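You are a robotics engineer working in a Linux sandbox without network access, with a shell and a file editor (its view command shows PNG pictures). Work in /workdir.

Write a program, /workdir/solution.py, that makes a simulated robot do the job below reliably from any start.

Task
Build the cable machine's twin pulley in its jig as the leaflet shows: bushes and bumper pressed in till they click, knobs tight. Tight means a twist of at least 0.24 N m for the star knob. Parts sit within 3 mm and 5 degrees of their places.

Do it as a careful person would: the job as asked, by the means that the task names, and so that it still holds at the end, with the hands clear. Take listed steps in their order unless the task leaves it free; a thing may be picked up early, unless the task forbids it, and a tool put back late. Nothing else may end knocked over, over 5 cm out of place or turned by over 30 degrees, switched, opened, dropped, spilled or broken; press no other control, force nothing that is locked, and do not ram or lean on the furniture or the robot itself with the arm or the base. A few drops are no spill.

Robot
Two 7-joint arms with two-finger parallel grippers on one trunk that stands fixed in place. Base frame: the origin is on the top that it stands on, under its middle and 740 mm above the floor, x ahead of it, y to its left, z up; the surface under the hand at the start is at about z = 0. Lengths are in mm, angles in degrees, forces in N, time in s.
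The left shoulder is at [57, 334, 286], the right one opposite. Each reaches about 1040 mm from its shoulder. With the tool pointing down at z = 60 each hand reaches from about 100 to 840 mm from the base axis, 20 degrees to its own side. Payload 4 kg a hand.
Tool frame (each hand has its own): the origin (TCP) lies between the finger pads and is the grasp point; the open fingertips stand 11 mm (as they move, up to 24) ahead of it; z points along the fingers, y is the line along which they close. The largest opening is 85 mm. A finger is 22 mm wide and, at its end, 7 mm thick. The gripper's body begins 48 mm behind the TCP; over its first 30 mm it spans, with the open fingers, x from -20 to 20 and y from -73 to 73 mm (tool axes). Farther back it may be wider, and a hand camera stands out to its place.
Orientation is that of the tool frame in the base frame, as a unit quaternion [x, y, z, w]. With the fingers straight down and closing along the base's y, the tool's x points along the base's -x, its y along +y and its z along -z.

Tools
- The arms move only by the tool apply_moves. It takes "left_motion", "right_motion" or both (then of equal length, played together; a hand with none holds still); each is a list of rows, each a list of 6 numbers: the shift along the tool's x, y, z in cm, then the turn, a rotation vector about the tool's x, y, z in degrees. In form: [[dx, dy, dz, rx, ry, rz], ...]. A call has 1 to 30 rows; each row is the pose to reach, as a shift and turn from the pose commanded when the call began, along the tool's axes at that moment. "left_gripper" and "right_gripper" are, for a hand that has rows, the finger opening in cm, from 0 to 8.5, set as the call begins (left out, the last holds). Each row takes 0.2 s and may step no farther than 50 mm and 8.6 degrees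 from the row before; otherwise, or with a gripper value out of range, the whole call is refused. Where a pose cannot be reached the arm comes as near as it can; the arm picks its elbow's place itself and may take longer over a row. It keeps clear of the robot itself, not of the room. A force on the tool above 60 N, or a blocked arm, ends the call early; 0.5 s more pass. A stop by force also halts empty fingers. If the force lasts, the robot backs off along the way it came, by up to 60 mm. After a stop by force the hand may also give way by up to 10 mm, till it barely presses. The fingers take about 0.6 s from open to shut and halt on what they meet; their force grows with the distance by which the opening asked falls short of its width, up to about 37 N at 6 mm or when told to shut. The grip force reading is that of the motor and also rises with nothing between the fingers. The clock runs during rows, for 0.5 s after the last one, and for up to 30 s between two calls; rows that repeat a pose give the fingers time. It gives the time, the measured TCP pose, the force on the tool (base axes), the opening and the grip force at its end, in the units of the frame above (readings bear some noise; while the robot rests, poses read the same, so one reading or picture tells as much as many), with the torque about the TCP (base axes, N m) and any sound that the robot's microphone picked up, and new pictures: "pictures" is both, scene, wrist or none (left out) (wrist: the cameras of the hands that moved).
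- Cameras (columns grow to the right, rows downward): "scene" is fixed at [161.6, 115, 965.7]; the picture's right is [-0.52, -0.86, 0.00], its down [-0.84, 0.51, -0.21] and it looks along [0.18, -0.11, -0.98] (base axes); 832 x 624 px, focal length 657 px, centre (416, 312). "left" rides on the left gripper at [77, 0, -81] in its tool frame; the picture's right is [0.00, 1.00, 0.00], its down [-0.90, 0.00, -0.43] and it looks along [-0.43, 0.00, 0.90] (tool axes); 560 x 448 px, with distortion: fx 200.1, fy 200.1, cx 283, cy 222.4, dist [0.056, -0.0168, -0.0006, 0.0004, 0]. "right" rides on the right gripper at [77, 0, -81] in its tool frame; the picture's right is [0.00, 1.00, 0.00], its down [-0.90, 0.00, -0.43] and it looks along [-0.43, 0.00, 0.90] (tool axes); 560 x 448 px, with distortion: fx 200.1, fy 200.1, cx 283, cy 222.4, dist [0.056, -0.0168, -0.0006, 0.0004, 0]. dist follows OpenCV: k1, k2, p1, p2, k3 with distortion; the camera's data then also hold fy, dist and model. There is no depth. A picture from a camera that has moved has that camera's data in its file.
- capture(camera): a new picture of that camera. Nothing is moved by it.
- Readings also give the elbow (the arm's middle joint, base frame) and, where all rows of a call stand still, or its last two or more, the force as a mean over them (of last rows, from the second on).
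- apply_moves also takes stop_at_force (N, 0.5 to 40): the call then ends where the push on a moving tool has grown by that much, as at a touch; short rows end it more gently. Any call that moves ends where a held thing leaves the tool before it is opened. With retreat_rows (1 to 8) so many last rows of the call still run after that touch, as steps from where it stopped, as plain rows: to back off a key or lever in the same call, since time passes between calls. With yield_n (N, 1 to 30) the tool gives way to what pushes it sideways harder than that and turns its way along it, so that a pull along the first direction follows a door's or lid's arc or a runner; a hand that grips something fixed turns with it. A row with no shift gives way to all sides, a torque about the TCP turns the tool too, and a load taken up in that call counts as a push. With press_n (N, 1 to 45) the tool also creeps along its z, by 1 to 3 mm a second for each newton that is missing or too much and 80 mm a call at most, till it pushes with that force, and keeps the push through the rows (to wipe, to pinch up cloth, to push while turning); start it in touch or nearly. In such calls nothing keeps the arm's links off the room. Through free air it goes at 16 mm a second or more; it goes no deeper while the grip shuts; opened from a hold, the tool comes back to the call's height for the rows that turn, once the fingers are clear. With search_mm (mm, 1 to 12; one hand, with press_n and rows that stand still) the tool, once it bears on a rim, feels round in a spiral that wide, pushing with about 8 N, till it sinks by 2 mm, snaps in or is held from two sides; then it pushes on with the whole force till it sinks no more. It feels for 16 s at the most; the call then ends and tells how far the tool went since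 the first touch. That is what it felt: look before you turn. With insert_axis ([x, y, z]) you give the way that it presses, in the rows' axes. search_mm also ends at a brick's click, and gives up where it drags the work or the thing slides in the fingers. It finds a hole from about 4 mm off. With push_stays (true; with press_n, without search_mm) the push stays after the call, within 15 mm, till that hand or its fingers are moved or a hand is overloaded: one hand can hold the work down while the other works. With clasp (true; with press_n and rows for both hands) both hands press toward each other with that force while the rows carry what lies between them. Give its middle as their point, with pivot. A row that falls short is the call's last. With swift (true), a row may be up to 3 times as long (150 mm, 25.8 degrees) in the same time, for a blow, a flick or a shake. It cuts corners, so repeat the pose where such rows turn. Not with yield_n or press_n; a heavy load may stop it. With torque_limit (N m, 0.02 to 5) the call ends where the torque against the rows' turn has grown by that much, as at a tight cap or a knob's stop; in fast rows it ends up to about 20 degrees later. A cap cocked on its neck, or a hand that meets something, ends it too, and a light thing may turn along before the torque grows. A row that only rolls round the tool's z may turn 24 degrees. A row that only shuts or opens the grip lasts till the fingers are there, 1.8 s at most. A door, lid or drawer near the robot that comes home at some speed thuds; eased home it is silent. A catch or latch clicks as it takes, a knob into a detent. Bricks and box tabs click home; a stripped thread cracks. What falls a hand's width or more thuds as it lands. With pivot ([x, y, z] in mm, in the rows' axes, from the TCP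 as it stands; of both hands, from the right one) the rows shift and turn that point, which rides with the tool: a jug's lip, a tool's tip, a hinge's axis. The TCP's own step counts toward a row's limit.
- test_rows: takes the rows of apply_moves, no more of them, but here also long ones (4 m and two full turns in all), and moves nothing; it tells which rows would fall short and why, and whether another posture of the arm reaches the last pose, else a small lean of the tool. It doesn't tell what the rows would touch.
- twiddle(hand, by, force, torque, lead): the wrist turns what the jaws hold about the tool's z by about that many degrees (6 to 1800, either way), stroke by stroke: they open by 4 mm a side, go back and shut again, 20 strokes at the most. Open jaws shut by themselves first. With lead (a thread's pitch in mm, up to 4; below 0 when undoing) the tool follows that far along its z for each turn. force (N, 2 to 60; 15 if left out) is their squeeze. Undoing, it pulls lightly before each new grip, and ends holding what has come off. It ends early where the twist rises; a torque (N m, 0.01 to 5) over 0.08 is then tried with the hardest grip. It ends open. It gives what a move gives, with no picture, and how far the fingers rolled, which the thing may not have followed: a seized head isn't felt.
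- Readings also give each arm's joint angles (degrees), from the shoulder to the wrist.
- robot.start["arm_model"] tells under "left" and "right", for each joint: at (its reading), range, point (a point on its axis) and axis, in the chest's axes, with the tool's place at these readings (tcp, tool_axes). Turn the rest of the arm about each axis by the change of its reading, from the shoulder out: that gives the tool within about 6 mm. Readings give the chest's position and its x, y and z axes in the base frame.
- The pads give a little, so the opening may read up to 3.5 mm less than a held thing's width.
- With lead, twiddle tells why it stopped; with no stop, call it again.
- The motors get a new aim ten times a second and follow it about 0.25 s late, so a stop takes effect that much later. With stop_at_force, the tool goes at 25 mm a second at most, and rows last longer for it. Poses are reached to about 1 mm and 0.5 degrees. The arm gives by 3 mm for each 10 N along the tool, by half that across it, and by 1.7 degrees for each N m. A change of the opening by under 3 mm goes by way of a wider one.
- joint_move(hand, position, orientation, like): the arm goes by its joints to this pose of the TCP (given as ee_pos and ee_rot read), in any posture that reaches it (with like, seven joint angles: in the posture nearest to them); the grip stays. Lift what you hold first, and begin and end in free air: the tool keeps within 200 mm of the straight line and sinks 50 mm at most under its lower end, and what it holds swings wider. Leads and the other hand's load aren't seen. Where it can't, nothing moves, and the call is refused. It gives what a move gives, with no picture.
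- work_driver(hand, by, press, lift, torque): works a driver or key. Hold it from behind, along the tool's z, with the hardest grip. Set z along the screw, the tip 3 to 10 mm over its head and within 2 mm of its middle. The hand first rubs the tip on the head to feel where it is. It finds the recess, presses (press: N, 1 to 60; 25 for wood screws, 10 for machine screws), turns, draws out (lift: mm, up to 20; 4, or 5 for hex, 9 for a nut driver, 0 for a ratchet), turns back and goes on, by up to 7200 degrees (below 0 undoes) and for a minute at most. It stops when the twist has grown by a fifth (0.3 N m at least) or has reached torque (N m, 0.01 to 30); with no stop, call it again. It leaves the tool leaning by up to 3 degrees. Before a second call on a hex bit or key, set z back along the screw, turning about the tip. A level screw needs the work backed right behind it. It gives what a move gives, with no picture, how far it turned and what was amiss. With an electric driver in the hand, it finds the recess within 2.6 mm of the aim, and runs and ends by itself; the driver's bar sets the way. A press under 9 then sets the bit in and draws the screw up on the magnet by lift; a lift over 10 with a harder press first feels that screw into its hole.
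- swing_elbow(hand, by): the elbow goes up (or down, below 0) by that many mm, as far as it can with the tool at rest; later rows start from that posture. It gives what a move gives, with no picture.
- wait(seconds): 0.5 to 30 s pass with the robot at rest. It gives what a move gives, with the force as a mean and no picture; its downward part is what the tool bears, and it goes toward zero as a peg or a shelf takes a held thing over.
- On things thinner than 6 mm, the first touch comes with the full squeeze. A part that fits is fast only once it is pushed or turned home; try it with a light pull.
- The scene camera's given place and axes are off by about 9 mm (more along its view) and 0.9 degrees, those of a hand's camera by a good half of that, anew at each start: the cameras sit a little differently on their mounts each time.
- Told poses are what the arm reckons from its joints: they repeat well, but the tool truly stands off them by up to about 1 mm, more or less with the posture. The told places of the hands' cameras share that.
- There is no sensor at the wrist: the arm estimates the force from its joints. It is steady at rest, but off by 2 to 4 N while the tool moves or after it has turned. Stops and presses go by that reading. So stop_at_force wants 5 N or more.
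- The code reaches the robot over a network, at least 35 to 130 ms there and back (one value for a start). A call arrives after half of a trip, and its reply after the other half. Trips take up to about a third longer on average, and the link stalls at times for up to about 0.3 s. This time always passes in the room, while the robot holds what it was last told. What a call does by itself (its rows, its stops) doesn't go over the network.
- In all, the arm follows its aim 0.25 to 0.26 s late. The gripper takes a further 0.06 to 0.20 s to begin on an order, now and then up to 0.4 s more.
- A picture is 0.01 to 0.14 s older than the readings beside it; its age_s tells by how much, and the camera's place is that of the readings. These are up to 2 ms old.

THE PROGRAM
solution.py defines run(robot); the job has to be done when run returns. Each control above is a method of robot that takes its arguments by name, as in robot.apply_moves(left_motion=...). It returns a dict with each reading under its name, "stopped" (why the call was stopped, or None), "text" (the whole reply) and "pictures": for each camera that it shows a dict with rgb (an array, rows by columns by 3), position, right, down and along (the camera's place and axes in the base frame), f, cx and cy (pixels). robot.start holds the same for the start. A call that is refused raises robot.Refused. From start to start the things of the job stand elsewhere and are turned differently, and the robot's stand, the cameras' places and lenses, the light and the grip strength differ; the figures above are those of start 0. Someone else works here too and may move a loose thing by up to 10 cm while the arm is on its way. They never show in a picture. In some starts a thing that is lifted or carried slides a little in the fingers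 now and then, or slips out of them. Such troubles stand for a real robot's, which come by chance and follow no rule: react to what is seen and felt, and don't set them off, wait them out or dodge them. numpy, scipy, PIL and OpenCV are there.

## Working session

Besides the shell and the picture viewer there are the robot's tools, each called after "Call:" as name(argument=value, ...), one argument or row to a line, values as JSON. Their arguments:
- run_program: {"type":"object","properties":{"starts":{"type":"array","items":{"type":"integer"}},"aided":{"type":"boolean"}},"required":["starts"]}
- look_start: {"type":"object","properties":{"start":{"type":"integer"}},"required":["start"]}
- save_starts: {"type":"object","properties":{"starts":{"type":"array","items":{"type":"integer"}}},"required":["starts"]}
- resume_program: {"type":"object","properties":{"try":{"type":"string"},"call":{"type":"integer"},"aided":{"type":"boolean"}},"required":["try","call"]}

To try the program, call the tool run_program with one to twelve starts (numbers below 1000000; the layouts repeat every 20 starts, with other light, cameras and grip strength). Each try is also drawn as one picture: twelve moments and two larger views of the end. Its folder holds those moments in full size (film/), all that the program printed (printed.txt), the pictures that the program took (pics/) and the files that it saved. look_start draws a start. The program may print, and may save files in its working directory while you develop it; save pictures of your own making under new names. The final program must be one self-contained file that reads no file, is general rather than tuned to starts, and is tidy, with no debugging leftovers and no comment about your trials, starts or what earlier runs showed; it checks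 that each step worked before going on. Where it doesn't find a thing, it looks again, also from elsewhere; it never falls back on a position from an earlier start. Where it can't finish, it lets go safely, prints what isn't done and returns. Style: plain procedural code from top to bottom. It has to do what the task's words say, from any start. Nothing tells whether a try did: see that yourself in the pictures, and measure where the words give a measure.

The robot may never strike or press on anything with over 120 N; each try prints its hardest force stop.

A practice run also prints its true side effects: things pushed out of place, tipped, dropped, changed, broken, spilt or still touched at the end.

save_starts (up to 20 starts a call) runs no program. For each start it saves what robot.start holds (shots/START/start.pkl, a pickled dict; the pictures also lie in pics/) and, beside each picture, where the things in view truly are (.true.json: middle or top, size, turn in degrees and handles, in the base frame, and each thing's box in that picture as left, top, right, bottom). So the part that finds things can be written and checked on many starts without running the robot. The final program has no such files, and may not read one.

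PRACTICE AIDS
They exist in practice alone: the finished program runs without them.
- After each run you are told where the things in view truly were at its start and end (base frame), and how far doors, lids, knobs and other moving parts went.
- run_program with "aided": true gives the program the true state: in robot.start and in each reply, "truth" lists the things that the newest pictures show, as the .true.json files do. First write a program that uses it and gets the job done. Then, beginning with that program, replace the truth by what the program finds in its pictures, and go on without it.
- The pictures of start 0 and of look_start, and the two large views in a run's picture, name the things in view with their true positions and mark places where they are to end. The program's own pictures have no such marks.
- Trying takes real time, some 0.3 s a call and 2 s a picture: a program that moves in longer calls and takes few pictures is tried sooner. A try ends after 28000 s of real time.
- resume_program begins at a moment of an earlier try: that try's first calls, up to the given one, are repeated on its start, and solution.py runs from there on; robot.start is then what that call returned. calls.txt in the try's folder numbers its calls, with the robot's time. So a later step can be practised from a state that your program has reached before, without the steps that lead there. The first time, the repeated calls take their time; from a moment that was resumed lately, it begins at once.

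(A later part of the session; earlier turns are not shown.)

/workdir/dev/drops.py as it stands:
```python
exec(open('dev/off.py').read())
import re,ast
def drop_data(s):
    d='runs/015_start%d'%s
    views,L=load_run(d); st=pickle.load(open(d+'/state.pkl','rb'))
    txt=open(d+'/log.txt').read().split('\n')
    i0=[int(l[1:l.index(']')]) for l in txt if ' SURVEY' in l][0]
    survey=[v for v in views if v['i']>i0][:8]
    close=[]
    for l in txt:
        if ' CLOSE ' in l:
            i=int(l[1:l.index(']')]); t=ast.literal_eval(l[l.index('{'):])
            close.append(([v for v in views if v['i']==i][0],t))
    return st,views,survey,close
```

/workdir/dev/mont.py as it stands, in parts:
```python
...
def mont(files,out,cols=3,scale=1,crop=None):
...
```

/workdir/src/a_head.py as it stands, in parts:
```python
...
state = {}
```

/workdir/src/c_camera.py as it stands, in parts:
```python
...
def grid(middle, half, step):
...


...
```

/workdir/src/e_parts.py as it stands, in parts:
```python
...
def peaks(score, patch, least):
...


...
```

View /workdir/v/a.png

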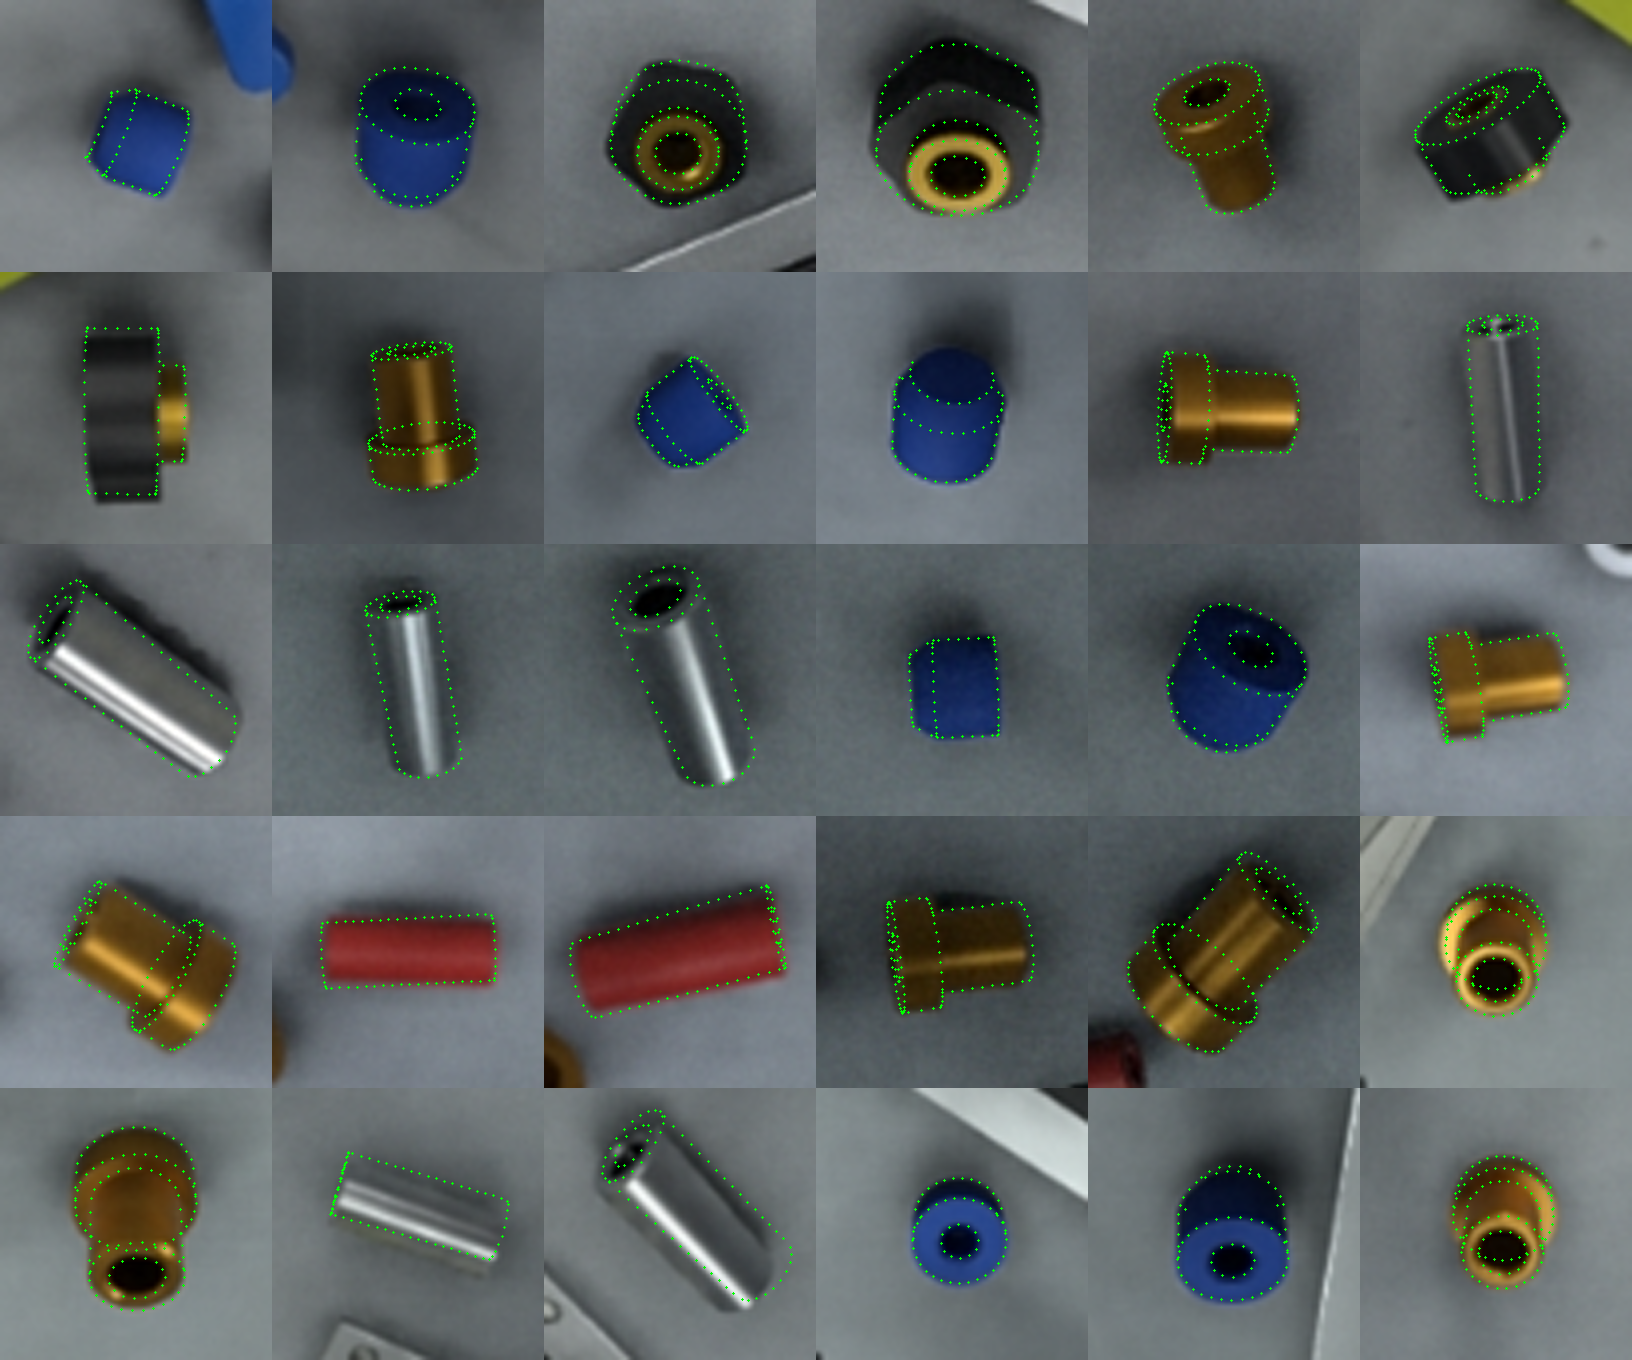

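```bash
cd /workdir && python3 - <<'E' 2>&1 | grep -v "Warn\|inner"
__name__='x'
exec(open('dev/m3.py').read())
ims=[]
for s in (1,3,4,2,5,8,13):
    st,views,survey,close=drop_data(s); state.update(st)
    old=st['clutter'].copy(); oldleaf=st['leaflets'].copy()
    T={}
    for v in survey+[views[-1]]:
        for t in v['truth']:
            if t['name'] in KIND: T[(t['name'],tuple(t['centre'][:2]))]=t
    ct=[t for v in survey for t in v['truth'] if t['name']=='cover plate'][0]
    state['cover']=np.r_[ct['centre'][:2],state['cover'][2]]
    found=find_parts(survey, grid((300, state["frame"][1]), (330, 460), 1.5))
    map_bench(survey,found)
    new=(state['clutter']&~ndimage.binary_dilation(old,iterations=3)&(oldleaf==0)).astype(np.float32)
    sc=ndimage.gaussian_filter(new,3)
    P=peaks(sc,BENCH,0.15)
    print('==',s)
    for t in T.values():
        c=np.array(t['centre'][:2]); f=[(p['kind'],round(p['score'],2)) for p in found if np.linalg.norm(p['place']-c)<12]
        pk=[(i,round(a,2),(b-c).round().tolist()) for i,(a,b) in enumerate(P) if np.linalg.norm(b-c)<22]
        if t['tilt']>20 or not f: print('  ',t['name'],t['tilt'],c,f,pk)
    print('   false parts',[(p['kind'],p['place'].round().tolist(),round(p['score'],2)) for p in found if all(np.linalg.norm(p['place']-t['centre'][:2])>12 for t in T.values())])
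    print('   false peaks',[(i,round(a,2),b.tolist()) for i,(a,b) in enumerate(P) if all(np.linalg.norm(b-t['centre'][:2])>22 for t in T.values())])
    ims.append(np.ascontiguousarray(np.dstack([old*255,state['clutter']*255,new*255]).astype(np.uint8)[::-1,::-1]))
mont(ims,'v/a.png',3,0.75)
E
```

```text
== 1
   star knob 180 [155. 162.] [] [(9260, 1.0, [1.0, 2.0])]
   false parts []
   false peaks [(0, 1.0, [476.0, 492.0]), (1, 1.0, [476.0, 494.0]), (2, 1.0, [478.0, 428.0]), (3, 1.0, [478.0, 430.0]), (4, 1.0, [478.0, 432.0]), (5, 1.0, [478.0, 434.0]), (6, 1.0, [478.0, 436.0]), (7, 1.0, [478.0, 438.0]), (8, 1.0, [478.0, 490.0]), (9, 1.0, [478.0, 492.0]), (10, 1.0, [478.0, 494.0]), (11, 1.0, [478.0, 496.0]), (12, 1.0, [478.0, 498.0]), (13, 1.0, [478.0, 500.0]), (14, 1.0, [478.0, 502.0]), (15, 1.0, [478.0, 504.0]), (16, 1.0, [478.0, 506.0]), (17, 1.0, [478.0, 508.0]), (18, 1.0, [478.0, 510.0]), (19, 1.0, [478.0, 512.0]), (20, 1.0, [478.0, 514.0]), (21, 1.0, [478.0, 516.0]), (22, 1.0, [478.0, 518.0]), (23, 1.0, [478.0, 520.0]), (24, 1.0, [478.0, 522.0]), (25, 1.0, [478.0, 524.0]), (26, 1.0, [478.0, 526.0]), (27, 1.0, [478.0, 528.0]), (28, 1.0, [478.0, 530.0]), (29, 1.0, [478.0, 532.0]), (30, 1.0, [480.0, 384.0]), (31, 1.0, [480.0, 386.0]), (32, 1.0, [480.0, 388.0]), (33, 1.0, [480.0, 390.0]), (34, 1.0, [480.0, 392.0]), (35, 1.0, [480.0, 394.0]), (36, 1.0, [480.0, 396.0]), (37, 1.0, [480.0, 398.0]), (38, 1.0, [480.0, 400.0]), (39, 1.0, [480.0, 402.0]), (40, 1.0, [480.0, 404.0]), (41, 1.0, [480.0, 406.0]), (42, 1.0, [480.0, 408.0]), (43, 1.0, [480.0, 410.0]), (44, 1.0, [480.0, 412.0]), (45, 1.0, [480.0, 414.0]), (46, 1.0, [480.0, 416.0]), (47, 1.0, [480.0, 418.0]), (48, 1.0, [480.0, 420.0]), (49, 1.0, [480.0, 422.0]), (50, 1.0, [480.0, 424.0]), (51, 1.0, [480.0, 426.0]), (52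, 1.0, [480.0, 428.0]), (53, 1.0, [480.0, 430.0]), (54, 1.0, [480.0, 432.0]), (55, 1.0, [480.0, 434.0]), (56, 1.0, [480.0, 436.0]), (57, 1.0, [480.0, 438.0]), (58, 1.0, [480.0, 440.0]), (59, 1.0, [480.0, 442.0]), (60, 1.0, [480.0, 444.0]), (61, 1.0, [480.0, 446.0]), (62, 1.0, [480.0, 448.0]), (63, 1.0, [480.0, 450.0]), (64, 1.0, [480.0, 452.0]), (65, 1.0, [480.0, 454.0]), (66, 1.0, [480.0, 456.0]), (67, 1.0, [480.0, 458.0]), (68, 1.0, [480.0, 460.0]), (69, 1.0, [480.0, 462.0]), (70, 1.0, [480.0, 464.0]), (71, 1.0, [480.0, 466.0]), (72, 1.0, [480.0, 468.0]), (73, 1.0, [480.0, 470.0]), (74, 1.0, [480.0, 472.0]), (75, 1.0, [480.0, 474.0]), (76, 1.0, [480.0, 476.0]), (77, 1.0, [480.0, 478.0]), (78, 1.0, [480.0, 480.0]), (79, 1.0, [480.0, 482.0]), (80, 1.0, [480.0, 484.0]), (81, 1.0, [480.0, 486.0]), (82, 1.0, [480.0, 488.0]), (83, 1.0, [480.0, 490.0]), (84, 1.0, [480.0, 492.0]), (85, 1.0, [480.0, 494.0]), (86, 1.0, [480.0, 496.0]), (87, 1.0, [480.0, 498.0]), (88, 1.0, [480.0, 500.0]), (89, 1.0, [480.0, 502.0]), (90, 1.0, [480.0, 504.0]), (91, 1.0, [480.0, 506.0]), (92, 1.0, [480.0, 508.0]), (93, 1.0, [480.0, 510.0]), (94, 1.0, [480.0, 512.0]), (95, 1.0, [480.0, 514.0]), (96, 1.0, [480.0, 516.0]), (97, 1.0, [480.0, 518.0]), (98, 1.0, [480.0, 520.0]), (99, 1.0, [480.0, 522.0]), (100, 1.0, [480.0, 524.0]), (101, 1.0, [480.0, 526.0]), (102, 1.0, [480.0, 528.0]), (103, 1.0, [480.0, 530.0]), (104, 1.0, [480.0, 532.0]), (105, 1.0, [480.0, 534.0]), (106, 1.0, [482.0, 382.0]), (107, 1.0, [482.0, 384.0]), (108, 1.0, [482.0, 386.0]), (109, 1.0, [482.0, 388.0]), (110, 1.0, [482.0, 390.0]), (111, 1.0, [482.0, 392.0]), (112, 1.0, [482.0, 394.0]), (113, 1.0, [482.0, 396.0]), (114, 1.0, [482.0, 398.0]), (115, 1.0, [482.0, 400.0]), (116, 1.0, [482.0, 402.0]), (117, 1.0, [482.0, 404.0]), (118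, 1.0, [482.0, 406.0]), (119, 1.0, [482.0, 408.0]), (120, 1.0, [482.0, 410.0]), (121, 1.0, [482.0, 412.0]), (122, 1.0, [482.0, 414.0]), (123, 1.0, [482.0, 416.0]), (124, 1.0, [482.0, 418.0]), (125, 1.0, [482.0, 420.0]), (126, 1.0, [482.0, 422.0]), (127, 1.0, [482.0, 424.0]), (128, 1.0, [482.0, 426.0]), (129, 1.0, [482.0, 428.0]), (130, 1.0, [482.0, 430.0]), (131, 1.0, [482.0, 432.0]), (132, 1.0, [482.0, 434.0]), (133, 1.0, [482.0, 436.0]), (134, 1.0, [482.0, 438.0]), (135, 1.0, [482.0, 440.0]), (136, 1.0, [482.0, 442.0]), (137, 1.0, [482.0, 444.0]), (138, 1.0, [482.0, 446.0]), (139, 1.0, [482.0, 448.0]), (140, 1.0, [482.0, 450.0]), (141, 1.0, [482.0, 452.0]), (142, 1.0, [482.0, 454.0]), (143, 1.0, [482.0, 456.0]), (144, 1.0, [482.0, 458.0]), (145, 1.0, [482.0, 460.0]), (146, 1.0, [482.0, 462.0]), (147, 1.0, [482.0, 464.0]), (148, 1.0, [482.0, 466.0]), (149, 1.0, [482.0, 468.0]), (150, 1.0, [482.0, 470.0]), (151, 1.0, [482.0, 472.0]), (152, 1.0, [482.0, 474.0]), (153, 1.0, [482.0, 476.0]), (154, 1.0, [482.0, 478.0]), (155, 1.0, [482.0, 480.0]), (156, 1.0, [482.0, 482.0]), (157, 1.0, [482.0, 484.0]), (158, 1.0, [482.0, 486.0]), (159, 1.0, [482.0, 488.0]), (160, 1.0, [482.0, 490.0]), (161, 1.0, [482.0, 492.0]), (162, 1.0, [482.0, 494.0]), (163, 1.0, [482.0, 496.0]), (164, 1.0, [482.0, 498.0]), (165, 1.0, [482.0, 500.0]), (166, 1.0, [482.0, 502.0]), (167, 1.0, [482.0, 504.0]), (168, 1.0, [482.0, 506.0]), (169, 1.0, [482.0, 508.0]), (170, 1.0, [482.0, 510.0]), (171, 1.0, [482.0, 512.0]), (172, 1.0, [482.0, 514.0]), (173, 1.0, [482.0, 516.0]), (174, 1.0, [482.0, 518.0]), (175, 1.0, [482.0, 520.0]), (176, 1.0, [482.0, 522.0]), (177, 1.0, [482.0, 524.0]), (178, 1.0, [482.0, 526.0]), (179, 1.0, [482.0, 528.0]), (180, 1.0, [482.0, 530.0]), (181, 1.0, [482.0, 532.0]), (182, 1.0, [482.0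, 534.0]), (183, 1.0, [482.0, 536.0]), (184, 1.0, [484.0, 380.0]), (185, 1.0, [484.0, 382.0]), (186, 1.0, [484.0, 384.0]), (187, 1.0, [484.0, 386.0]), (188, 1.0, [484.0, 388.0]), (189, 1.0, [484.0, 390.0]), (190, 1.0, [484.0, 392.0]), (191, 1.0, [484.0, 394.0]), (192, 1.0, [484.0, 396.0]), (193, 1.0, [484.0, 398.0]), (194, 1.0, [484.0, 400.0]), (195, 1.0, [484.0, 402.0]), (196, 1.0, [484.0, 404.0]), (197, 1.0, [484.0, 406.0]), (198, 1.0, [484.0, 408.0]), (199, 1.0, [484.0, 410.0]), (200, 1.0, [484.0, 412.0]), (201, 1.0, [484.0, 414.0]), (202, 1.0, [484.0, 416.0]), (203, 1.0, [484.0, 418.0]), (204, 1.0, [484.0, 420.0]), (205, 1.0, [484.0, 422.0]), (206, 1.0, [484.0, 424.0]), (207, 1.0, [484.0, 426.0]), (208, 1.0, [484.0, 428.0]), (209, 1.0, [484.0, 430.0]), (210, 1.0, [484.0, 432.0]), (211, 1.0, [484.0, 434.0]), (212, 1.0, [484.0, 436.0]), (213, 1.0, [484.0, 438.0]), (214, 1.0, [484.0, 440.0]), (215, 1.0, [484.0, 442.0]), (216, 1.0, [484.0, 444.0]), (217, 1.0, [484.0, 446.0]), (218, 1.0, [484.0, 448.0]), (219, 1.0, [484.0, 450.0]), (220, 1.0, [484.0, 452.0]), (221, 1.0, [484.0, 454.0]), (222, 1.0, [484.0, 456.0]), (223, 1.0, [484.0, 458.0]), (224, 1.0, [484.0, 460.0]), (225, 1.0, [484.0, 462.0]), (226, 1.0, [484.0, 464.0]), (227, 1.0, [484.0, 466.0]), (228, 1.0, [484.0, 468.0]), (229, 1.0, [484.0, 470.0]), (230, 1.0, [484.0, 472.0]), (231, 1.0, [484.0, 474.0]), (232, 1.0, [484.0, 476.0]), (233, 1.0, [484.0, 478.0]), (234, 1.0, [484.0, 480.0]), (235, 1.0, [484.0, 482.0]), (236, 1.0, [484.0, 484.0]), (237, 1.0, [484.0, 486.0]), (238, 1.0, [484.0, 488.0]), (239, 1.0, [484.0, 490.0]), (240, 1.0, [484.0, 492.0]), (241, 1.0, [484.0, 494.0]), (242, 1.0, [484.0, 496.0]), (243, 1.0, [484.0, 498.0]), (244, 1.0, [484.0, 500.0]), (245, 1.0, [484.0, 502.0]), (246, 1.0, [484.0, 504.0]),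 (247, 1.0, [484.0, 506.0]), (248, 1.0, [484.0, 508.0]), (249, 1.0, [484.0, 510.0]), (250, 1.0, [484.0, 512.0]), (251, 1.0, [484.0, 514.0]), (252, 1.0, [484.0, 516.0]), (253, 1.0, [484.0, 518.0]), (254, 1.0, [484.0, 520.0]), (255, 1.0, [484.0, 522.0]), (256, 1.0, [484.0, 524.0]), (257, 1.0, [484.0, 526.0]), (258, 1.0, [484.0, 528.0]), (259, 1.0, [484.0, 530.0]), (260, 1.0, [484.0, 532.0]), (261, 1.0, [484.0, 534.0]), (262, 1.0, [484.0, 536.0]), (263, 1.0, [484.0, 538.0]), (264, 1.0, [486.0, 378.0]), (265, 1.0, [486.0, 380.0]), (266, 1.0, [486.0, 382.0]), (267, 1.0, [486.0, 384.0]), (268, 1.0, [486.0, 386.0]), (269, 1.0, [486.0, 388.0]), (270, 1.0, [486.0, 390.0]), (271, 1.0, [486.0, 392.0]), (272, 1.0, [486.0, 394.0]), (273, 1.0, [486.0, 396.0]), (274, 1.0, [486.0, 398.0]), (275, 1.0, [486.0, 400.0]), (276, 1.0, [486.0, 402.0]), (277, 1.0, [486.0, 404.0]), (278, 1.0, [486.0, 406.0]), (279, 1.0, [486.0, 408.0]), (280, 1.0, [486.0, 410.0]), (281, 1.0, [486.0, 412.0]), (282, 1.0, [486.0, 414.0]), (283, 1.0, [486.0, 416.0]), (284, 1.0, [486.0, 418.0]), (285, 1.0, [486.0, 420.0]), (286, 1.0, [486.0, 422.0]), (287, 1.0, [486.0, 424.0]), (288, 1.0, [486.0, 426.0]), (289, 1.0, [486.0, 428.0]), (290, 1.0, [486.0, 430.0]), (291, 1.0, [486.0, 432.0]), (292, 1.0, [486.0, 434.0]), (293, 1.0, [486.0, 436.0]), (294, 1.0, [486.0, 438.0]), (295, 1.0, [486.0, 440.0]), (296, 1.0, [486.0, 442.0]), (297, 1.0, [486.0, 444.0]), (298, 1.0, [486.0, 446.0]), (299, 1.0, [486.0, 448.0]), (300, 1.0, [486.0, 450.0]), (301, 1.0, [486.0, 452.0]), (302, 1.0, [486.0, 454.0]), (303, 1.0, [486.0, 456.0]), (304, 1.0, [486.0, 458.0]), (305, 1.0, [486.0, 460.0]), (306, 1.0, [486.0, 462.0]), (307, 1.0, [486.0, 464.0]), (308, 1.0, [486.0, 466.0]), (309, 1.0, [486.0, 468.0]), (310, 1.0, [486.0, 470.0]), (311, 1.0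, [486.0, 472.0]), (312, 1.0, [486.0, 474.0]), (313, 1.0, [486.0, 476.0]), (314, 1.0, [486.0, 478.0]), (315, 1.0, [486.0, 480.0]), (316, 1.0, [486.0, 482.0]), (317, 1.0, [486.0, 484.0]), (318, 1.0, [486.0, 486.0]), (319, 1.0, [486.0, 488.0]), (320, 1.0, [486.0, 490.0]), (321, 1.0, [486.0, 492.0]), (322, 1.0, [486.0, 494.0]), (323, 1.0, [486.0, 496.0]), (324, 1.0, [486.0, 498.0]), (325, 1.0, [486.0, 500.0]), (326, 1.0, [486.0, 502.0]), (327, 1.0, [486.0, 504.0]), (328, 1.0, [486.0, 506.0]), (329, 1.0, [486.0, 508.0]), (330, 1.0, [486.0, 510.0]), (331, 1.0, [486.0, 512.0]), (332, 1.0, [486.0, 514.0]), (333, 1.0, [486.0, 516.0]), (334, 1.0, [486.0, 518.0]), (335, 1.0, [486.0, 520.0]), (336, 1.0, [486.0, 522.0]), (337, 1.0, [486.0, 524.0]), (338, 1.0, [486.0, 526.0]), (339, 1.0, [486.0, 528.0]), (340, 1.0, [486.0, 530.0]), (341, 1.0, [486.0, 532.0]), (342, 1.0, [486.0, 534.0]), (343, 1.0, [486.0, 536.0]), (344, 1.0, [486.0, 538.0]), (345, 1.0, [486.0, 540.0]), (346, 1.0, [488.0, 378.0]), (347, 1.0, [488.0, 380.0]), (348, 1.0, [488.0, 382.0]), (349, 1.0, [488.0, 384.0]), (350, 1.0, [488.0, 386.0]), (351, 1.0, [488.0, 388.0]), (352, 1.0, [488.0, 390.0]), (353, 1.0, [488.0, 392.0]), (354, 1.0, [488.0, 394.0]), (355, 1.0, [488.0, 396.0]), (356, 1.0, [488.0, 398.0]), (357, 1.0, [488.0, 400.0]), (358, 1.0, [488.0, 402.0]), (359, 1.0, [488.0, 404.0]), (360, 1.0, [488.0, 406.0]), (361, 1.0, [488.0, 408.0]), (362, 1.0, [488.0, 410.0]), (363, 1.0, [488.0, 412.0]), (364, 1.0, [488.0, 414.0]), (365, 1.0, [488.0, 416.0]), (366, 1.0, [488.0, 418.0]), (367, 1.0, [488.0, 420.0]), (368, 1.0, [488.0, 422.0]), (369, 1.0, [488.0, 424.0]), (370, 1.0, [488.0, 426.0]), (371, 1.0, [488.0, 428.0]), (372, 1.0, [488.0, 430.0]), (373, 1.0, [488.0, 432.0]), (374, 1.0, [488.0, 434.0]), (375, 1.0, [488.0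, 436.0]), (376, 1.0, [488.0, 438.0]), (377, 1.0, [488.0, 440.0]), (378, 1.0, [488.0, 442.0]), (379, 1.0, [488.0, 444.0]), (380, 1.0, [488.0, 446.0]), (381, 1.0, [488.0, 448.0]), (382, 1.0, [488.0, 450.0]), (383, 1.0, [488.0, 452.0]), (384, 1.0, [488.0, 454.0]), (385, 1.0, [488.0, 456.0]), (386, 1.0, [488.0, 458.0]), (387, 1.0, [488.0, 460.0]), (388, 1.0, [488.0, 462.0]), (389, 1.0, [488.0, 464.0]), (390, 1.0, [488.0, 466.0]), (391, 1.0, [488.0, 468.0]), (392, 1.0, [488.0, 470.0]), (393, 1.0, [488.0, 472.0]), (394, 1.0, [488.0, 474.0]), (395, 1.0, [488.0, 476.0]), (396, 1.0, [488.0, 478.0]), (397, 1.0, [488.0, 480.0]), (398, 1.0, [488.0, 482.0]), (399, 1.0, [488.0, 484.0]), (400, 1.0, [488.0, 486.0]), (401, 1.0, [488.0, 488.0]), (402, 1.0, [488.0, 490.0]), (403, 1.0, [488.0, 492.0]), (404, 1.0, [488.0, 494.0]), (405, 1.0, [488.0, 496.0]), (406, 1.0, [488.0, 498.0]), (407, 1.0, [488.0, 500.0]), (408, 1.0, [488.0, 502.0]), (409, 1.0, [488.0, 504.0]), (410, 1.0, [488.0, 506.0]), (411, 1.0, [488.0, 508.0]), (412, 1.0, [488.0, 510.0]), (413, 1.0, [488.0, 512.0]), (414, 1.0, [488.0, 514.0]), (415, 1.0, [488.0, 516.0]), (416, 1.0, [488.0, 518.0]), (417, 1.0, [488.0, 520.0]), (418, 1.0, [488.0, 522.0]), (419, 1.0, [488.0, 524.0]), (420, 1.0, [488.0, 526.0]), (421, 1.0, [488.0, 528.0]), (422, 1.0, [488.0, 530.0]), (423, 1.0, [488.0, 532.0]), (424, 1.0, [488.0, 534.0]), (425, 1.0, [488.0, 536.0]), (426, 1.0, [488.0, 538.0]), (427, 1.0, [488.0, 540.0]), (428, 1.0, [488.0, 542.0]), (429, 1.0, [490.0, 380.0]), (430, 1.0, [490.0, 382.0]), (431, 1.0, [490.0, 384.0]), (432, 1.0, [490.0, 386.0]), (433, 1.0, [490.0, 388.0]), (434, 1.0, [490.0, 390.0]), (435, 1.0, [490.0, 392.0]), (436, 1.0, [490.0, 394.0]), (437, 1.0, [490.0, 396.0]), (438, 1.0, [490.0, 398.0]), (439, 1.0, [490.0, 400.0]),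 (440, 1.0, [490.0, 402.0]), (441, 1.0, [490.0, 404.0]), (442, 1.0, [490.0, 406.0]), (443, 1.0, [490.0, 408.0]), (444, 1.0, [490.0, 410.0]), (445, 1.0, [490.0, 412.0]), (446, 1.0, [490.0, 414.0]), (447, 1.0, [490.0, 416.0]), (448, 1.0, [490.0, 418.0]), (449, 1.0, [490.0, 420.0]), (450, 1.0, [490.0, 422.0]), (451, 1.0, [490.0, 424.0]), (452, 1.0, [490.0, 426.0]), (453, 1.0, [490.0, 428.0]), (454, 1.0, [490.0, 430.0]), (455, 1.0, [490.0, 432.0]), (456, 1.0, [490.0, 434.0]), (457, 1.0, [490.0, 436.0]), (458, 1.0, [490.0, 438.0]), (459, 1.0, [490.0, 440.0]), (460, 1.0, [490.0, 442.0]), (461, 1.0, [490.0, 444.0]), (462, 1.0, [490.0, 446.0]), (463, 1.0, [490.0, 448.0]), (464, 1.0, [490.0, 450.0]), (465, 1.0, [490.0, 452.0]), (466, 1.0, [490.0, 454.0]), (467, 1.0, [490.0, 456.0]), (468, 1.0, [490.0, 458.0]), (469, 1.0, [490.0, 460.0]), (470, 1.0, [490.0, 462.0]), (471, 1.0, [490.0, 464.0]), (472, 1.0, [490.0, 466.0]), (473, 1.0, [490.0, 468.0]), (474, 1.0, [490.0, 470.0]), (475, 1.0, [490.0, 472.0]), (476, 1.0, [490.0, 474.0]), (477, 1.0, [490.0, 476.0]), (478, 1.0, [490.0, 478.0]), (479, 1.0, [490.0, 480.0]), (480, 1.0, [490.0, 482.0]), (481, 1.0, [490.0, 484.0]), (482, 1.0, [490.0, 486.0]), (483, 1.0, [490.0, 488.0]), (484, 1.0, [490.0, 490.0]), (485, 1.0, [490.0, 492.0]), (486, 1.0, [490.0, 494.0]), (487, 1.0, [490.0, 496.0]), (488, 1.0, [490.0, 498.0]), (489, 1.0, [490.0, 500.0]), (490, 1.0, [490.0, 502.0]), (491, 1.0, [490.0, 504.0]), (492, 1.0, [490.0, 506.0]), (493, 1.0, [490.0, 508.0]), (494, 1.0, [490.0, 510.0]), (495, 1.0, [490.0, 512.0]), (496, 1.0, [490.0, 514.0]), (497, 1.0, [490.0, 516.0]), (498, 1.0, [490.0, 518.0]), (499, 1.0, [490.0, 520.0]), (500, 1.0, [490.0, 522.0]), (501, 1.0, [490.0, 524.0]), (502, 1.0, [490.0, 526.0]), (503, 1.0, [490.0, 528.0]), (504, 1.0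, [490.0, 530.0]), (505, 1.0, [490.0, 532.0]), (506, 1.0, [490.0, 534.0]), (507, 1.0, [490.0, 536.0]), (508, 1.0, [490.0, 538.0]), (509, 1.0, [490.0, 540.0]), (510, 1.0, [490.0, 542.0]), (511, 1.0, [490.0, 544.0]), (512, 1.0, [492.0, 380.0]), (513, 1.0, [492.0, 382.0]), (514, 1.0, [492.0, 384.0]), (515, 1.0, [492.0, 386.0]), (516, 1.0, [492.0, 388.0]), (517, 1.0, [492.0, 390.0]), (518, 1.0, [492.0, 392.0]), (519, 1.0, [492.0, 394.0]), (520, 1.0, [492.0, 396.0]), (521, 1.0, [492.0, 398.0]), (522, 1.0, [492.0, 400.0]), (523, 1.0, [492.0, 402.0]), (524, 1.0, [492.0, 404.0]), (525, 1.0, [492.0, 406.0]), (526, 1.0, [492.0, 408.0]), (527, 1.0, [492.0, 410.0]), (528, 1.0, [492.0, 412.0]), (529, 1.0, [492.0, 414.0]), (530, 1.0, [492.0, 416.0]), (531, 1.0, [492.0, 418.0]), (532, 1.0, [492.0, 420.0]), (533, 1.0, [492.0, 422.0]), (534, 1.0, [492.0, 424.0]), (535, 1.0, [492.0, 426.0]), (536,...
< truncated lines 3-23 >
...4.0]), (3501, 1.0, [622.0, 636.0]), (3502, 1.0, [622.0, 638.0]), (3503, 1.0, [622.0, 640.0]), (3504, 1.0, [624.0, 612.0]), (3505, 1.0, [624.0, 614.0]), (3506, 1.0, [624.0, 616.0]), (3507, 1.0, [624.0, 618.0]), (3508, 1.0, [624.0, 620.0]), (3509, 1.0, [624.0, 622.0]), (3510, 1.0, [624.0, 624.0]), (3511, 1.0, [624.0, 626.0]), (3512, 1.0, [624.0, 628.0]), (3513, 1.0, [624.0, 630.0]), (3514, 1.0, [624.0, 632.0]), (3515, 1.0, [624.0, 634.0]), (3516, 1.0, [624.0, 636.0]), (3517, 1.0, [624.0, 638.0]), (3518, 1.0, [624.0, 640.0]), (3519, 1.0, [626.0, 614.0]), (3520, 1.0, [626.0, 616.0]), (3521, 1.0, [626.0, 618.0]), (3522, 1.0, [626.0, 620.0]), (3523, 1.0, [626.0, 622.0]), (3524, 1.0, [626.0, 624.0]), (3525, 1.0, [626.0, 626.0]), (3526, 1.0, [626.0, 628.0]), (3527, 1.0, [626.0, 630.0]), (3528, 1.0, [626.0, 632.0]), (3529, 1.0, [626.0, 634.0]), (3530, 1.0, [626.0, 636.0]),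 (3531, 1.0, [626.0, 638.0]), (3532, 1.0, [626.0, 640.0]), (3533, 1.0, [628.0, 616.0]), (3534, 1.0, [628.0, 618.0]), (3535, 1.0, [628.0, 620.0]), (3536, 1.0, [628.0, 622.0]), (3537, 1.0, [628.0, 624.0]), (3538, 1.0, [628.0, 626.0]), (3539, 1.0, [628.0, 628.0]), (3540, 1.0, [628.0, 630.0]), (3541, 1.0, [628.0, 632.0]), (3542, 1.0, [628.0, 634.0]), (3543, 1.0, [628.0, 636.0]), (3544, 1.0, [628.0, 638.0]), (3545, 1.0, [628.0, 640.0]), (3546, 1.0, [630.0, 616.0]), (3547, 1.0, [630.0, 618.0]), (3548, 1.0, [630.0, 620.0]), (3549, 1.0, [630.0, 622.0]), (3550, 1.0, [630.0, 624.0]), (3551, 1.0, [630.0, 626.0]), (3552, 1.0, [630.0, 628.0]), (3553, 1.0, [630.0, 630.0]), (3554, 1.0, [630.0, 632.0]), (3555, 1.0, [630.0, 634.0]), (3556, 1.0, [630.0, 636.0]), (3557, 1.0, [630.0, 638.0]), (3558, 1.0, [630.0, 640.0]), (3559, 1.0, [632.0, 618.0]), (3560, 1.0, [632.0, 620.0]), (3561, 1.0, [632.0, 622.0]), (3562, 1.0, [632.0, 624.0]), (3563, 1.0, [632.0, 626.0]), (3564, 1.0, [632.0, 628.0]), (3565, 1.0, [632.0, 630.0]), (3566, 1.0, [632.0, 632.0]), (3567, 1.0, [632.0, 634.0]), (3568, 1.0, [632.0, 636.0]), (3569, 1.0, [632.0, 638.0]), (3570, 1.0, [632.0, 640.0]), (3571, 1.0, [634.0, 620.0]), (3572, 1.0, [634.0, 622.0]), (3573, 1.0, [634.0, 624.0]), (3574, 1.0, [634.0, 626.0]), (3575, 1.0, [634.0, 628.0]), (3576, 1.0, [634.0, 630.0]), (3577, 1.0, [634.0, 632.0]), (3578, 1.0, [634.0, 634.0]), (3579, 1.0, [634.0, 636.0]), (3580, 1.0, [634.0, 638.0]), (3581, 1.0, [634.0, 640.0]), (3582, 1.0, [636.0, 622.0]), (3583, 1.0, [636.0, 624.0]), (3584, 1.0, [636.0, 626.0]), (3585, 1.0, [636.0, 628.0]), (3586, 1.0, [636.0, 630.0]), (3587, 1.0, [636.0, 632.0]), (3588, 1.0, [636.0, 634.0]), (3589, 1.0, [636.0, 636.0]), (3590, 1.0, [636.0, 638.0]), (3591, 1.0, [636.0, 640.0]), (3592, 1.0, [638.0, 622.0]), (3593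, 1.0, [638.0, 624.0]), (3594, 1.0, [638.0, 626.0]), (3595, 1.0, [638.0, 628.0]), (3596, 1.0, [638.0, 630.0]), (3597, 1.0, [638.0, 632.0]), (3598, 1.0, [638.0, 634.0]), (3599, 1.0, [638.0, 636.0]), (3600, 1.0, [638.0, 638.0]), (3601, 1.0, [638.0, 640.0]), (3602, 1.0, [640.0, 622.0]), (3603, 1.0, [640.0, 624.0]), (3604, 1.0, [640.0, 626.0]), (3605, 1.0, [640.0, 628.0]), (3606, 1.0, [640.0, 630.0]), (3607, 1.0, [640.0, 632.0]), (3608, 1.0, [640.0, 634.0]), (3609, 1.0, [640.0, 636.0]), (3610, 1.0, [640.0, 638.0]), (3611, 1.0, [640.0, 640.0]), (3612, 1.0, [642.0, 622.0]), (3613, 1.0, [642.0, 624.0]), (3614, 1.0, [642.0, 626.0]), (3615, 1.0, [642.0, 628.0]), (3616, 1.0, [642.0, 630.0]), (3617, 1.0, [642.0, 632.0]), (3618, 1.0, [642.0, 634.0]), (3619, 1.0, [642.0, 636.0]), (3620, 1.0, [642.0, 638.0]), (3621, 1.0, [642.0, 640.0]), (3622, 1.0, [644.0, 624.0]), (3623, 1.0, [644.0, 626.0]), (3624, 1.0, [644.0, 628.0]), (3625, 1.0, [644.0, 630.0]), (3626, 1.0, [644.0, 632.0]), (3627, 1.0, [644.0, 634.0]), (3628, 1.0, [644.0, 636.0]), (3629, 1.0, [644.0, 638.0]), (3630, 1.0, [644.0, 640.0]), (3631, 1.0, [646.0, 626.0]), (3632, 1.0, [646.0, 628.0]), (3633, 1.0, [646.0, 630.0]), (3634, 1.0, [646.0, 632.0]), (3635, 1.0, [646.0, 634.0]), (3636, 1.0, [646.0, 636.0]), (3637, 1.0, [646.0, 638.0]), (3638, 1.0, [646.0, 640.0]), (3639, 1.0, [648.0, 628.0]), (3640, 1.0, [648.0, 630.0]), (3641, 1.0, [648.0, 632.0]), (3642, 1.0, [648.0, 634.0]), (3643, 1.0, [648.0, 636.0]), (3644, 1.0, [648.0, 638.0]), (3645, 1.0, [648.0, 640.0]), (3646, 1.0, [752.0, 334.0]), (3647, 1.0, [754.0, 332.0]), (3648, 1.0, [754.0, 334.0]), (3649, 1.0, [756.0, 330.0]), (3650, 1.0, [756.0, 332.0]), (3651, 1.0, [756.0, 334.0]), (3652, 1.0, [758.0, 328.0]), (3653, 1.0, [758.0, 330.0]), (3654, 1.0, [758.0, 332.0]), (3655, 1.0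, [758.0, 334.0]), (3656, 1.0, [760.0, 326.0]), (3657, 1.0, [760.0, 328.0]), (3658, 1.0, [760.0, 330.0]), (3659, 1.0, [760.0, 332.0]), (3660, 1.0, [760.0, 334.0]), (3661, 1.0, [762.0, 308.0]), (3662, 1.0, [762.0, 310.0]), (3663, 1.0, [762.0, 312.0]), (3664, 1.0, [762.0, 314.0]), (3665, 1.0, [762.0, 316.0]), (3666, 1.0, [762.0, 318.0]), (3667, 1.0, [762.0, 320.0]), (3668, 1.0, [762.0, 322.0]), (3669, 1.0, [762.0, 324.0]), (3670, 1.0, [762.0, 326.0]), (3671, 1.0, [762.0, 328.0]), (3672, 1.0, [762.0, 330.0]), (3673, 1.0, [762.0, 332.0]), (3674, 1.0, [762.0, 334.0]), (3675, 1.0, [764.0, 306.0]), (3676, 1.0, [764.0, 308.0]), (3677, 1.0, [764.0, 310.0]), (3678, 1.0, [764.0, 312.0]), (3679, 1.0, [764.0, 314.0]), (3680, 1.0, [764.0, 316.0]), (3681, 1.0, [764.0, 318.0]), (3682, 1.0, [764.0, 320.0]), (3683, 1.0, [764.0, 322.0]), (3684, 1.0, [764.0, 324.0]), (3685, 1.0, [764.0, 326.0]), (3686, 1.0, [764.0, 328.0]), (3687, 1.0, [764.0, 330.0]), (3688, 1.0, [764.0, 332.0]), (3689, 1.0, [764.0, 334.0]), (3690, 1.0, [766.0, 304.0]), (3691, 1.0, [766.0, 306.0]), (3692, 1.0, [766.0, 308.0]), (3693, 1.0, [766.0, 310.0]), (3694, 1.0, [766.0, 312.0]), (3695, 1.0, [766.0, 314.0]), (3696, 1.0, [766.0, 316.0]), (3697, 1.0, [766.0, 318.0]), (3698, 1.0, [766.0, 320.0]), (3699, 1.0, [766.0, 322.0]), (3700, 1.0, [766.0, 324.0]), (3701, 1.0, [766.0, 326.0]), (3702, 1.0, [766.0, 328.0]), (3703, 1.0, [766.0, 330.0]), (3704, 1.0, [766.0, 332.0]), (3705, 1.0, [766.0, 334.0]), (3706, 1.0, [768.0, 258.0]), (3707, 1.0, [768.0, 260.0]), (3708, 1.0, [768.0, 262.0]), (3709, 1.0, [768.0, 264.0]), (3710, 1.0, [768.0, 266.0]), (3711, 1.0, [768.0, 268.0]), (3712, 1.0, [768.0, 270.0]), (3713, 1.0, [768.0, 272.0]), (3714, 1.0, [768.0, 274.0]), (3715, 1.0, [768.0, 276.0]), (3716, 1.0, [768.0, 278.0]), (3717, 1.0, [768.0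, 280.0]), (3718, 1.0, [768.0, 282.0]), (3719, 1.0, [768.0, 284.0]), (3720, 1.0, [768.0, 286.0]), (3721, 1.0, [768.0, 288.0]), (3722, 1.0, [768.0, 290.0]), (3723, 1.0, [768.0, 292.0]), (3724, 1.0, [768.0, 294.0]), (3725, 1.0, [768.0, 296.0]), (3726, 1.0, [768.0, 298.0]), (3727, 1.0, [768.0, 300.0]), (3728, 1.0, [768.0, 302.0]), (3729, 1.0, [768.0, 304.0]), (3730, 1.0, [768.0, 306.0]), (3731, 1.0, [768.0, 308.0]), (3732, 1.0, [768.0, 310.0]), (3733, 1.0, [768.0, 312.0]), (3734, 1.0, [768.0, 314.0]), (3735, 1.0, [768.0, 316.0]), (3736, 1.0, [768.0, 318.0]), (3737, 1.0, [768.0, 320.0]), (3738, 1.0, [768.0, 322.0]), (3739, 1.0, [768.0, 324.0]), (3740, 1.0, [768.0, 326.0]), (3741, 1.0, [768.0, 328.0]), (3742, 1.0, [768.0, 330.0]), (3743, 1.0, [768.0, 332.0]), (3744, 1.0, [768.0, 334.0]), (3745, 1.0, [770.0, 258.0]), (3746, 1.0, [770.0, 260.0]), (3747, 1.0, [770.0, 262.0]), (3748, 1.0, [770.0, 264.0]), (3749, 1.0, [770.0, 266.0]), (3750, 1.0, [770.0, 268.0]), (3751, 1.0, [770.0, 270.0]), (3752, 1.0, [770.0, 272.0]), (3753, 1.0, [770.0, 274.0]), (3754, 1.0, [770.0, 276.0]), (3755, 1.0, [770.0, 278.0]), (3756, 1.0, [770.0, 280.0]), (3757, 1.0, [770.0, 282.0]), (3758, 1.0, [770.0, 284.0]), (3759, 1.0, [770.0, 286.0]), (3760, 1.0, [770.0, 288.0]), (3761, 1.0, [770.0, 290.0]), (3762, 1.0, [770.0, 292.0]), (3763, 1.0, [770.0, 294.0]), (3764, 1.0, [770.0, 296.0]), (3765, 1.0, [770.0, 298.0]), (3766, 1.0, [770.0, 300.0]), (3767, 1.0, [770.0, 302.0]), (3768, 1.0, [770.0, 304.0]), (3769, 1.0, [770.0, 306.0]), (3770, 1.0, [770.0, 308.0]), (3771, 1.0, [770.0, 310.0]), (3772, 1.0, [770.0, 312.0]), (3773, 1.0, [770.0, 314.0]), (3774, 1.0, [770.0, 316.0]), (3775, 1.0, [770.0, 318.0]), (3776, 1.0, [770.0, 320.0]), (3777, 1.0, [770.0, 322.0]), (3778, 1.0, [770.0, 324.0]), (3779, 1.0, [770.0, 326.0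]), (3780, 1.0, [770.0, 328.0]), (3781, 1.0, [770.0, 330.0]), (3782, 1.0, [770.0, 332.0]), (3783, 1.0, [770.0, 334.0]), (3784, 1.0, [634.0, 228.0]), (3785, 1.0, [564.0, 382.0]), (3786, 1.0, [596.0, 400.0]), (3787, 1.0, [746.0, 414.0]), (3789, 0.99, [340.0, -542.0]), (3791, 0.96, [588.0, -292.0]), (3793, 0.74, [688.0, 180.0]), (3794, 0.72, [500.0, 160.0]), (3795, 0.38, [186.0, 370.0]), (3796, 0.38, [202.0, 372.0]), (3797, 0.36, [24.0, 296.0]), (3798, 0.22, [120.0, -622.0]), (3799, 0.16, [0.0, -54.0]), (3800, 0.16, [102.0, -354.0]), (3801, 0.16, [512.0, -14.0])]
== 5
   long spacer 90 [456. 148.] [] [(132, 0.96, [-6.0, -6.0])]
   star knob 180 [408. 179.] [('bush', 0.3)] []
   brass bush 80 [ 218. -308.] [] [(131, 0.99, [2.0, 4.0])]
   rubber bumper 90 [ 372. -343.] [('bumper', 0.28)] []
   false parts []
   false peaks [(0, 1.0, [572.0, 620.0]), (1, 1.0, [572.0, 622.0]), (2, 1.0, [572.0, 624.0]), (3, 1.0, [572.0, 626.0]), (4, 1.0, [572.0, 628.0]), (5, 1.0, [572.0, 630.0]), (6, 1.0, [572.0, 632.0]), (7, 1.0, [572.0, 634.0]), (8, 1.0, [572.0, 636.0]), (9, 1.0, [572.0, 638.0]), (10, 1.0, [572.0, 640.0]), (11, 1.0, [574.0, 620.0]), (12, 1.0, [574.0, 622.0]), (13, 1.0, [574.0, 624.0]), (14, 1.0, [574.0, 626.0]), (15, 1.0, [574.0, 628.0]), (16, 1.0, [574.0, 630.0]), (17, 1.0, [574.0, 632.0]), (18, 1.0, [574.0, 634.0]), (19, 1.0, [574.0, 636.0]), (20, 1.0, [574.0, 638.0]), (21, 1.0, [574.0, 640.0]), (22, 1.0, [576.0, 620.0]), (23, 1.0, [576.0, 622.0]), (24, 1.0, [576.0, 624.0]), (25, 1.0, [576.0, 626.0]), (26, 1.0, [576.0, 628.0]), (27, 1.0, [576.0, 630.0]), (28, 1.0, [576.0, 632.0]), (29, 1.0, [576.0, 634.0]), (30, 1.0, [576.0, 636.0]), (31, 1.0, [576.0, 638.0]), (32, 1.0, [576.0, 640.0]), (33, 1.0, [578.0, 622.0]), (34, 1.0, [578.0, 624.0]), (35, 1.0, [578.0, 626.0]), (36, 1.0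, [578.0, 628.0]), (37, 1.0, [578.0, 630.0]), (38, 1.0, [578.0, 632.0]), (39, 1.0, [578.0, 634.0]), (40, 1.0, [578.0, 636.0]), (41, 1.0, [578.0, 638.0]), (42, 1.0, [578.0, 640.0]), (43, 1.0, [580.0, 624.0]), (44, 1.0, [580.0, 626.0]), (45, 1.0, [580.0, 628.0]), (46, 1.0, [580.0, 630.0]), (47, 1.0, [580.0, 632.0]), (48, 1.0, [580.0, 634.0]), (49, 1.0, [580.0, 636.0]), (50, 1.0, [580.0, 638.0]), (51, 1.0, [580.0, 640.0]), (52, 1.0, [582.0, 624.0]), (53, 1.0, [582.0, 626.0]), (54, 1.0, [582.0, 628.0]), (55, 1.0, [582.0, 630.0]), (56, 1.0, [582.0, 632.0]), (57, 1.0, [582.0, 634.0]), (58, 1.0, [582.0, 636.0]), (59, 1.0, [582.0, 638.0]), (60, 1.0, [582.0, 640.0]), (61, 1.0, [584.0, 624.0]), (62, 1.0, [584.0, 626.0]), (63, 1.0, [584.0, 628.0]), (64, 1.0, [584.0, 630.0]), (65, 1.0, [584.0, 632.0]), (66, 1.0, [584.0, 634.0]), (67, 1.0, [584.0, 636.0]), (68, 1.0, [584.0, 638.0]), (69, 1.0, [584.0, 640.0]), (70, 1.0, [586.0, 626.0]), (71, 1.0, [586.0, 628.0]), (72, 1.0, [586.0, 630.0]), (73, 1.0, [586.0, 632.0]), (74, 1.0, [586.0, 634.0]), (75, 1.0, [586.0, 636.0]), (76, 1.0, [586.0, 638.0]), (77, 1.0, [586.0, 640.0]), (78, 1.0, [588.0, 628.0]), (79, 1.0, [588.0, 630.0]), (80, 1.0, [588.0, 632.0]), (81, 1.0, [588.0, 634.0]), (82, 1.0, [588.0, 636.0]), (83, 1.0, [588.0, 638.0]), (84, 1.0, [588.0, 640.0]), (85, 1.0, [590.0, 630.0]), (86, 1.0, [590.0, 632.0]), (87, 1.0, [590.0, 634.0]), (88, 1.0, [590.0, 636.0]), (89, 1.0, [590.0, 638.0]), (90, 1.0, [590.0, 640.0]), (91, 1.0, [592.0, 630.0]), (92, 1.0, [592.0, 632.0]), (93, 1.0, [592.0, 634.0]), (94, 1.0, [592.0, 636.0]), (95, 1.0, [592.0, 638.0]), (96, 1.0, [592.0, 640.0]), (97, 1.0, [594.0, 630.0]), (98, 1.0, [594.0, 632.0]), (99, 1.0, [594.0, 634.0]), (100, 1.0, [594.0, 636.0]), (101, 1.0, [594.0, 638.0]), (102, 1.0, [594.0, 640.0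]), (103, 1.0, [596.0, 632.0]), (104, 1.0, [596.0, 634.0]), (105, 1.0, [596.0, 636.0]), (106, 1.0, [596.0, 638.0]), (107, 1.0, [596.0, 640.0]), (108, 1.0, [598.0, 634.0]), (109, 1.0, [598.0, 636.0]), (110, 1.0, [598.0, 638.0]), (111, 1.0, [598.0, 640.0]), (112, 1.0, [600.0, 636.0]), (113, 1.0, [600.0, 638.0]), (114, 1.0, [600.0, 640.0]), (115, 1.0, [602.0, 636.0]), (116, 1.0, [602.0, 638.0]), (117, 1.0, [602.0, 640.0]), (118, 1.0, [604.0, 636.0]), (119, 1.0, [604.0, 638.0]), (120, 1.0, [604.0, 640.0]), (121, 1.0, [606.0, 638.0]), (122, 1.0, [606.0, 640.0]), (123, 1.0, [608.0, 640.0]), (124, 1.0, [610.0, 640.0]), (125, 1.0, [612.0, 640.0]), (126, 1.0, [674.0, -320.0]), (127, 1.0, [674.0, -318.0]), (128, 1.0, [676.0, -318.0]), (129, 1.0, [450.0, 466.0]), (130, 1.0, [436.0, 456.0]), (133, 0.77, [442.0, -490.0]), (134, 0.62, [770.0, -266.0]), (135, 0.59, [496.0, 302.0]), (136, 0.56, [422.0, 196.0]), (137, 0.53, [770.0, -304.0]), (138, 0.51, [462.0, -462.0]), (139, 0.47, [358.0, 194.0]), (140, 0.46, [770.0, -344.0]), (141, 0.36, [384.0, 454.0]), (142, 0.24, [94.0, 362.0]), (143, 0.24, [96.0, 362.0]), (144, 0.23, [362.0, -498.0]), (145, 0.23, [164.0, -640.0]), (146, 0.18, [406.0, -502.0]), (147, 0.16, [42.0, 288.0])]
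== 8
   short spacer 180 [437.  89.] [] []
   cable guard 90 [173.  23.] [] [(7, 0.98, [5.0, 5.0])]
   long spacer 90 [ 375. -248.] [] [(8, 0.94, [9.0, 2.0])]
   brass bush 80 [187.  77.] [] [(5, 0.99, [1.0, -5.0])]
   star knob 180 [420. 278.] [('bush', 0.47)] []
   brass bush 80 [208. -38.] [] [(6, 0.99, [4.0, 4.0])]
   star knob 180 [250.  93.] [('bush', 0.34)] []
   rubber bumper 87 [ 445. -185.] [('bumper', 0.24)] []
   false parts []
   false peaks [(0, 1.0, [546.0, 638.0]), (1, 1.0, [546.0, 640.0]), (2, 1.0, [548.0, 640.0]), (3, 1.0, [450.0, 506.0]), (4, 1.0, [696.0, 230.0]), (9, 0.9, [392.0, 502.0]), (10, 0.69, [508.0, 354.0]), (11, 0.69, [492.0, 334.0]), (12, 0.63, [466.0, 80.0]), (13, 0.61, [438.0, 294.0]), (14, 0.58, [382.0, -640.0]), (15, 0.56, [186.0, -370.0]), (16, 0.53, [468.0, -54.0]), (17, 0.51, [-50.0, 640.0]), (18, 0.45, [770.0, 486.0]), (19, 0.26, [588.0, -640.0]), (20, 0.26, [590.0, -640.0]), (21, 0.26, [592.0, -640.0]), (22, 0.25, [-70.0, 624.0]), (23, 0.23, [402.0, -466.0]), (24, 0.21, [366.0, -452.0]), (25, 0.18, [724.0, 436.0]), (26, 0.18, [532.0, -640.0]), (27, 0.18, [534.0, -640.0]), (28, 0.18, [684.0, -640.0]), (29, 0.18, [686.0, -640.0]), (30, 0.16, [770.0, 438.0])]
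== 13
   cable guard 90 [319. 449.] [] [(7, 0.71, [1.0, 17.0]), (8, 0.67, [7.0, -11.0])]
   short spacer 180 [ 153. -250.] [('short spacer', 0.6)] []
   long spacer 90 [299. -62.] [] [(4, 0.94, [1.0, -10.0]), (5, 0.93, [-1.0, 8.0])]
   brass bush 180 [526. 323.] [('bush', 0.3)] []
   star knob 180 [218. 123.] [('knob', 0.24)] []
   brass bush 180 [ 441. -282.] [('bush', 0.34)] []
   rubber bumper 180 [313.  96.] [('bumper', 0.35)] []
   false parts []
   false peaks [(0, 1.0, [556.0, 640.0]), (1, 1.0, [770.0, 290.0]), (2, 1.0, [504.0, 572.0]), (3, 1.0, [448.0, 542.0]), (6, 0.8, [448.0, -386.0]), (9, 0.62, [436.0, -628.0]), (10, 0.51, [240.0, -318.0]), (11, 0.47, [236.0, -348.0]), (12, 0.4, [-70.0, 144.0]), (13, 0.39, [254.0, -344.0]), (14, 0.34, [204.0, -522.0]), (15, 0.26, [636.0, -640.0]), (16, 0.26, [638.0, -640.0]), (17, 0.22, [14.0, -640.0])]
```

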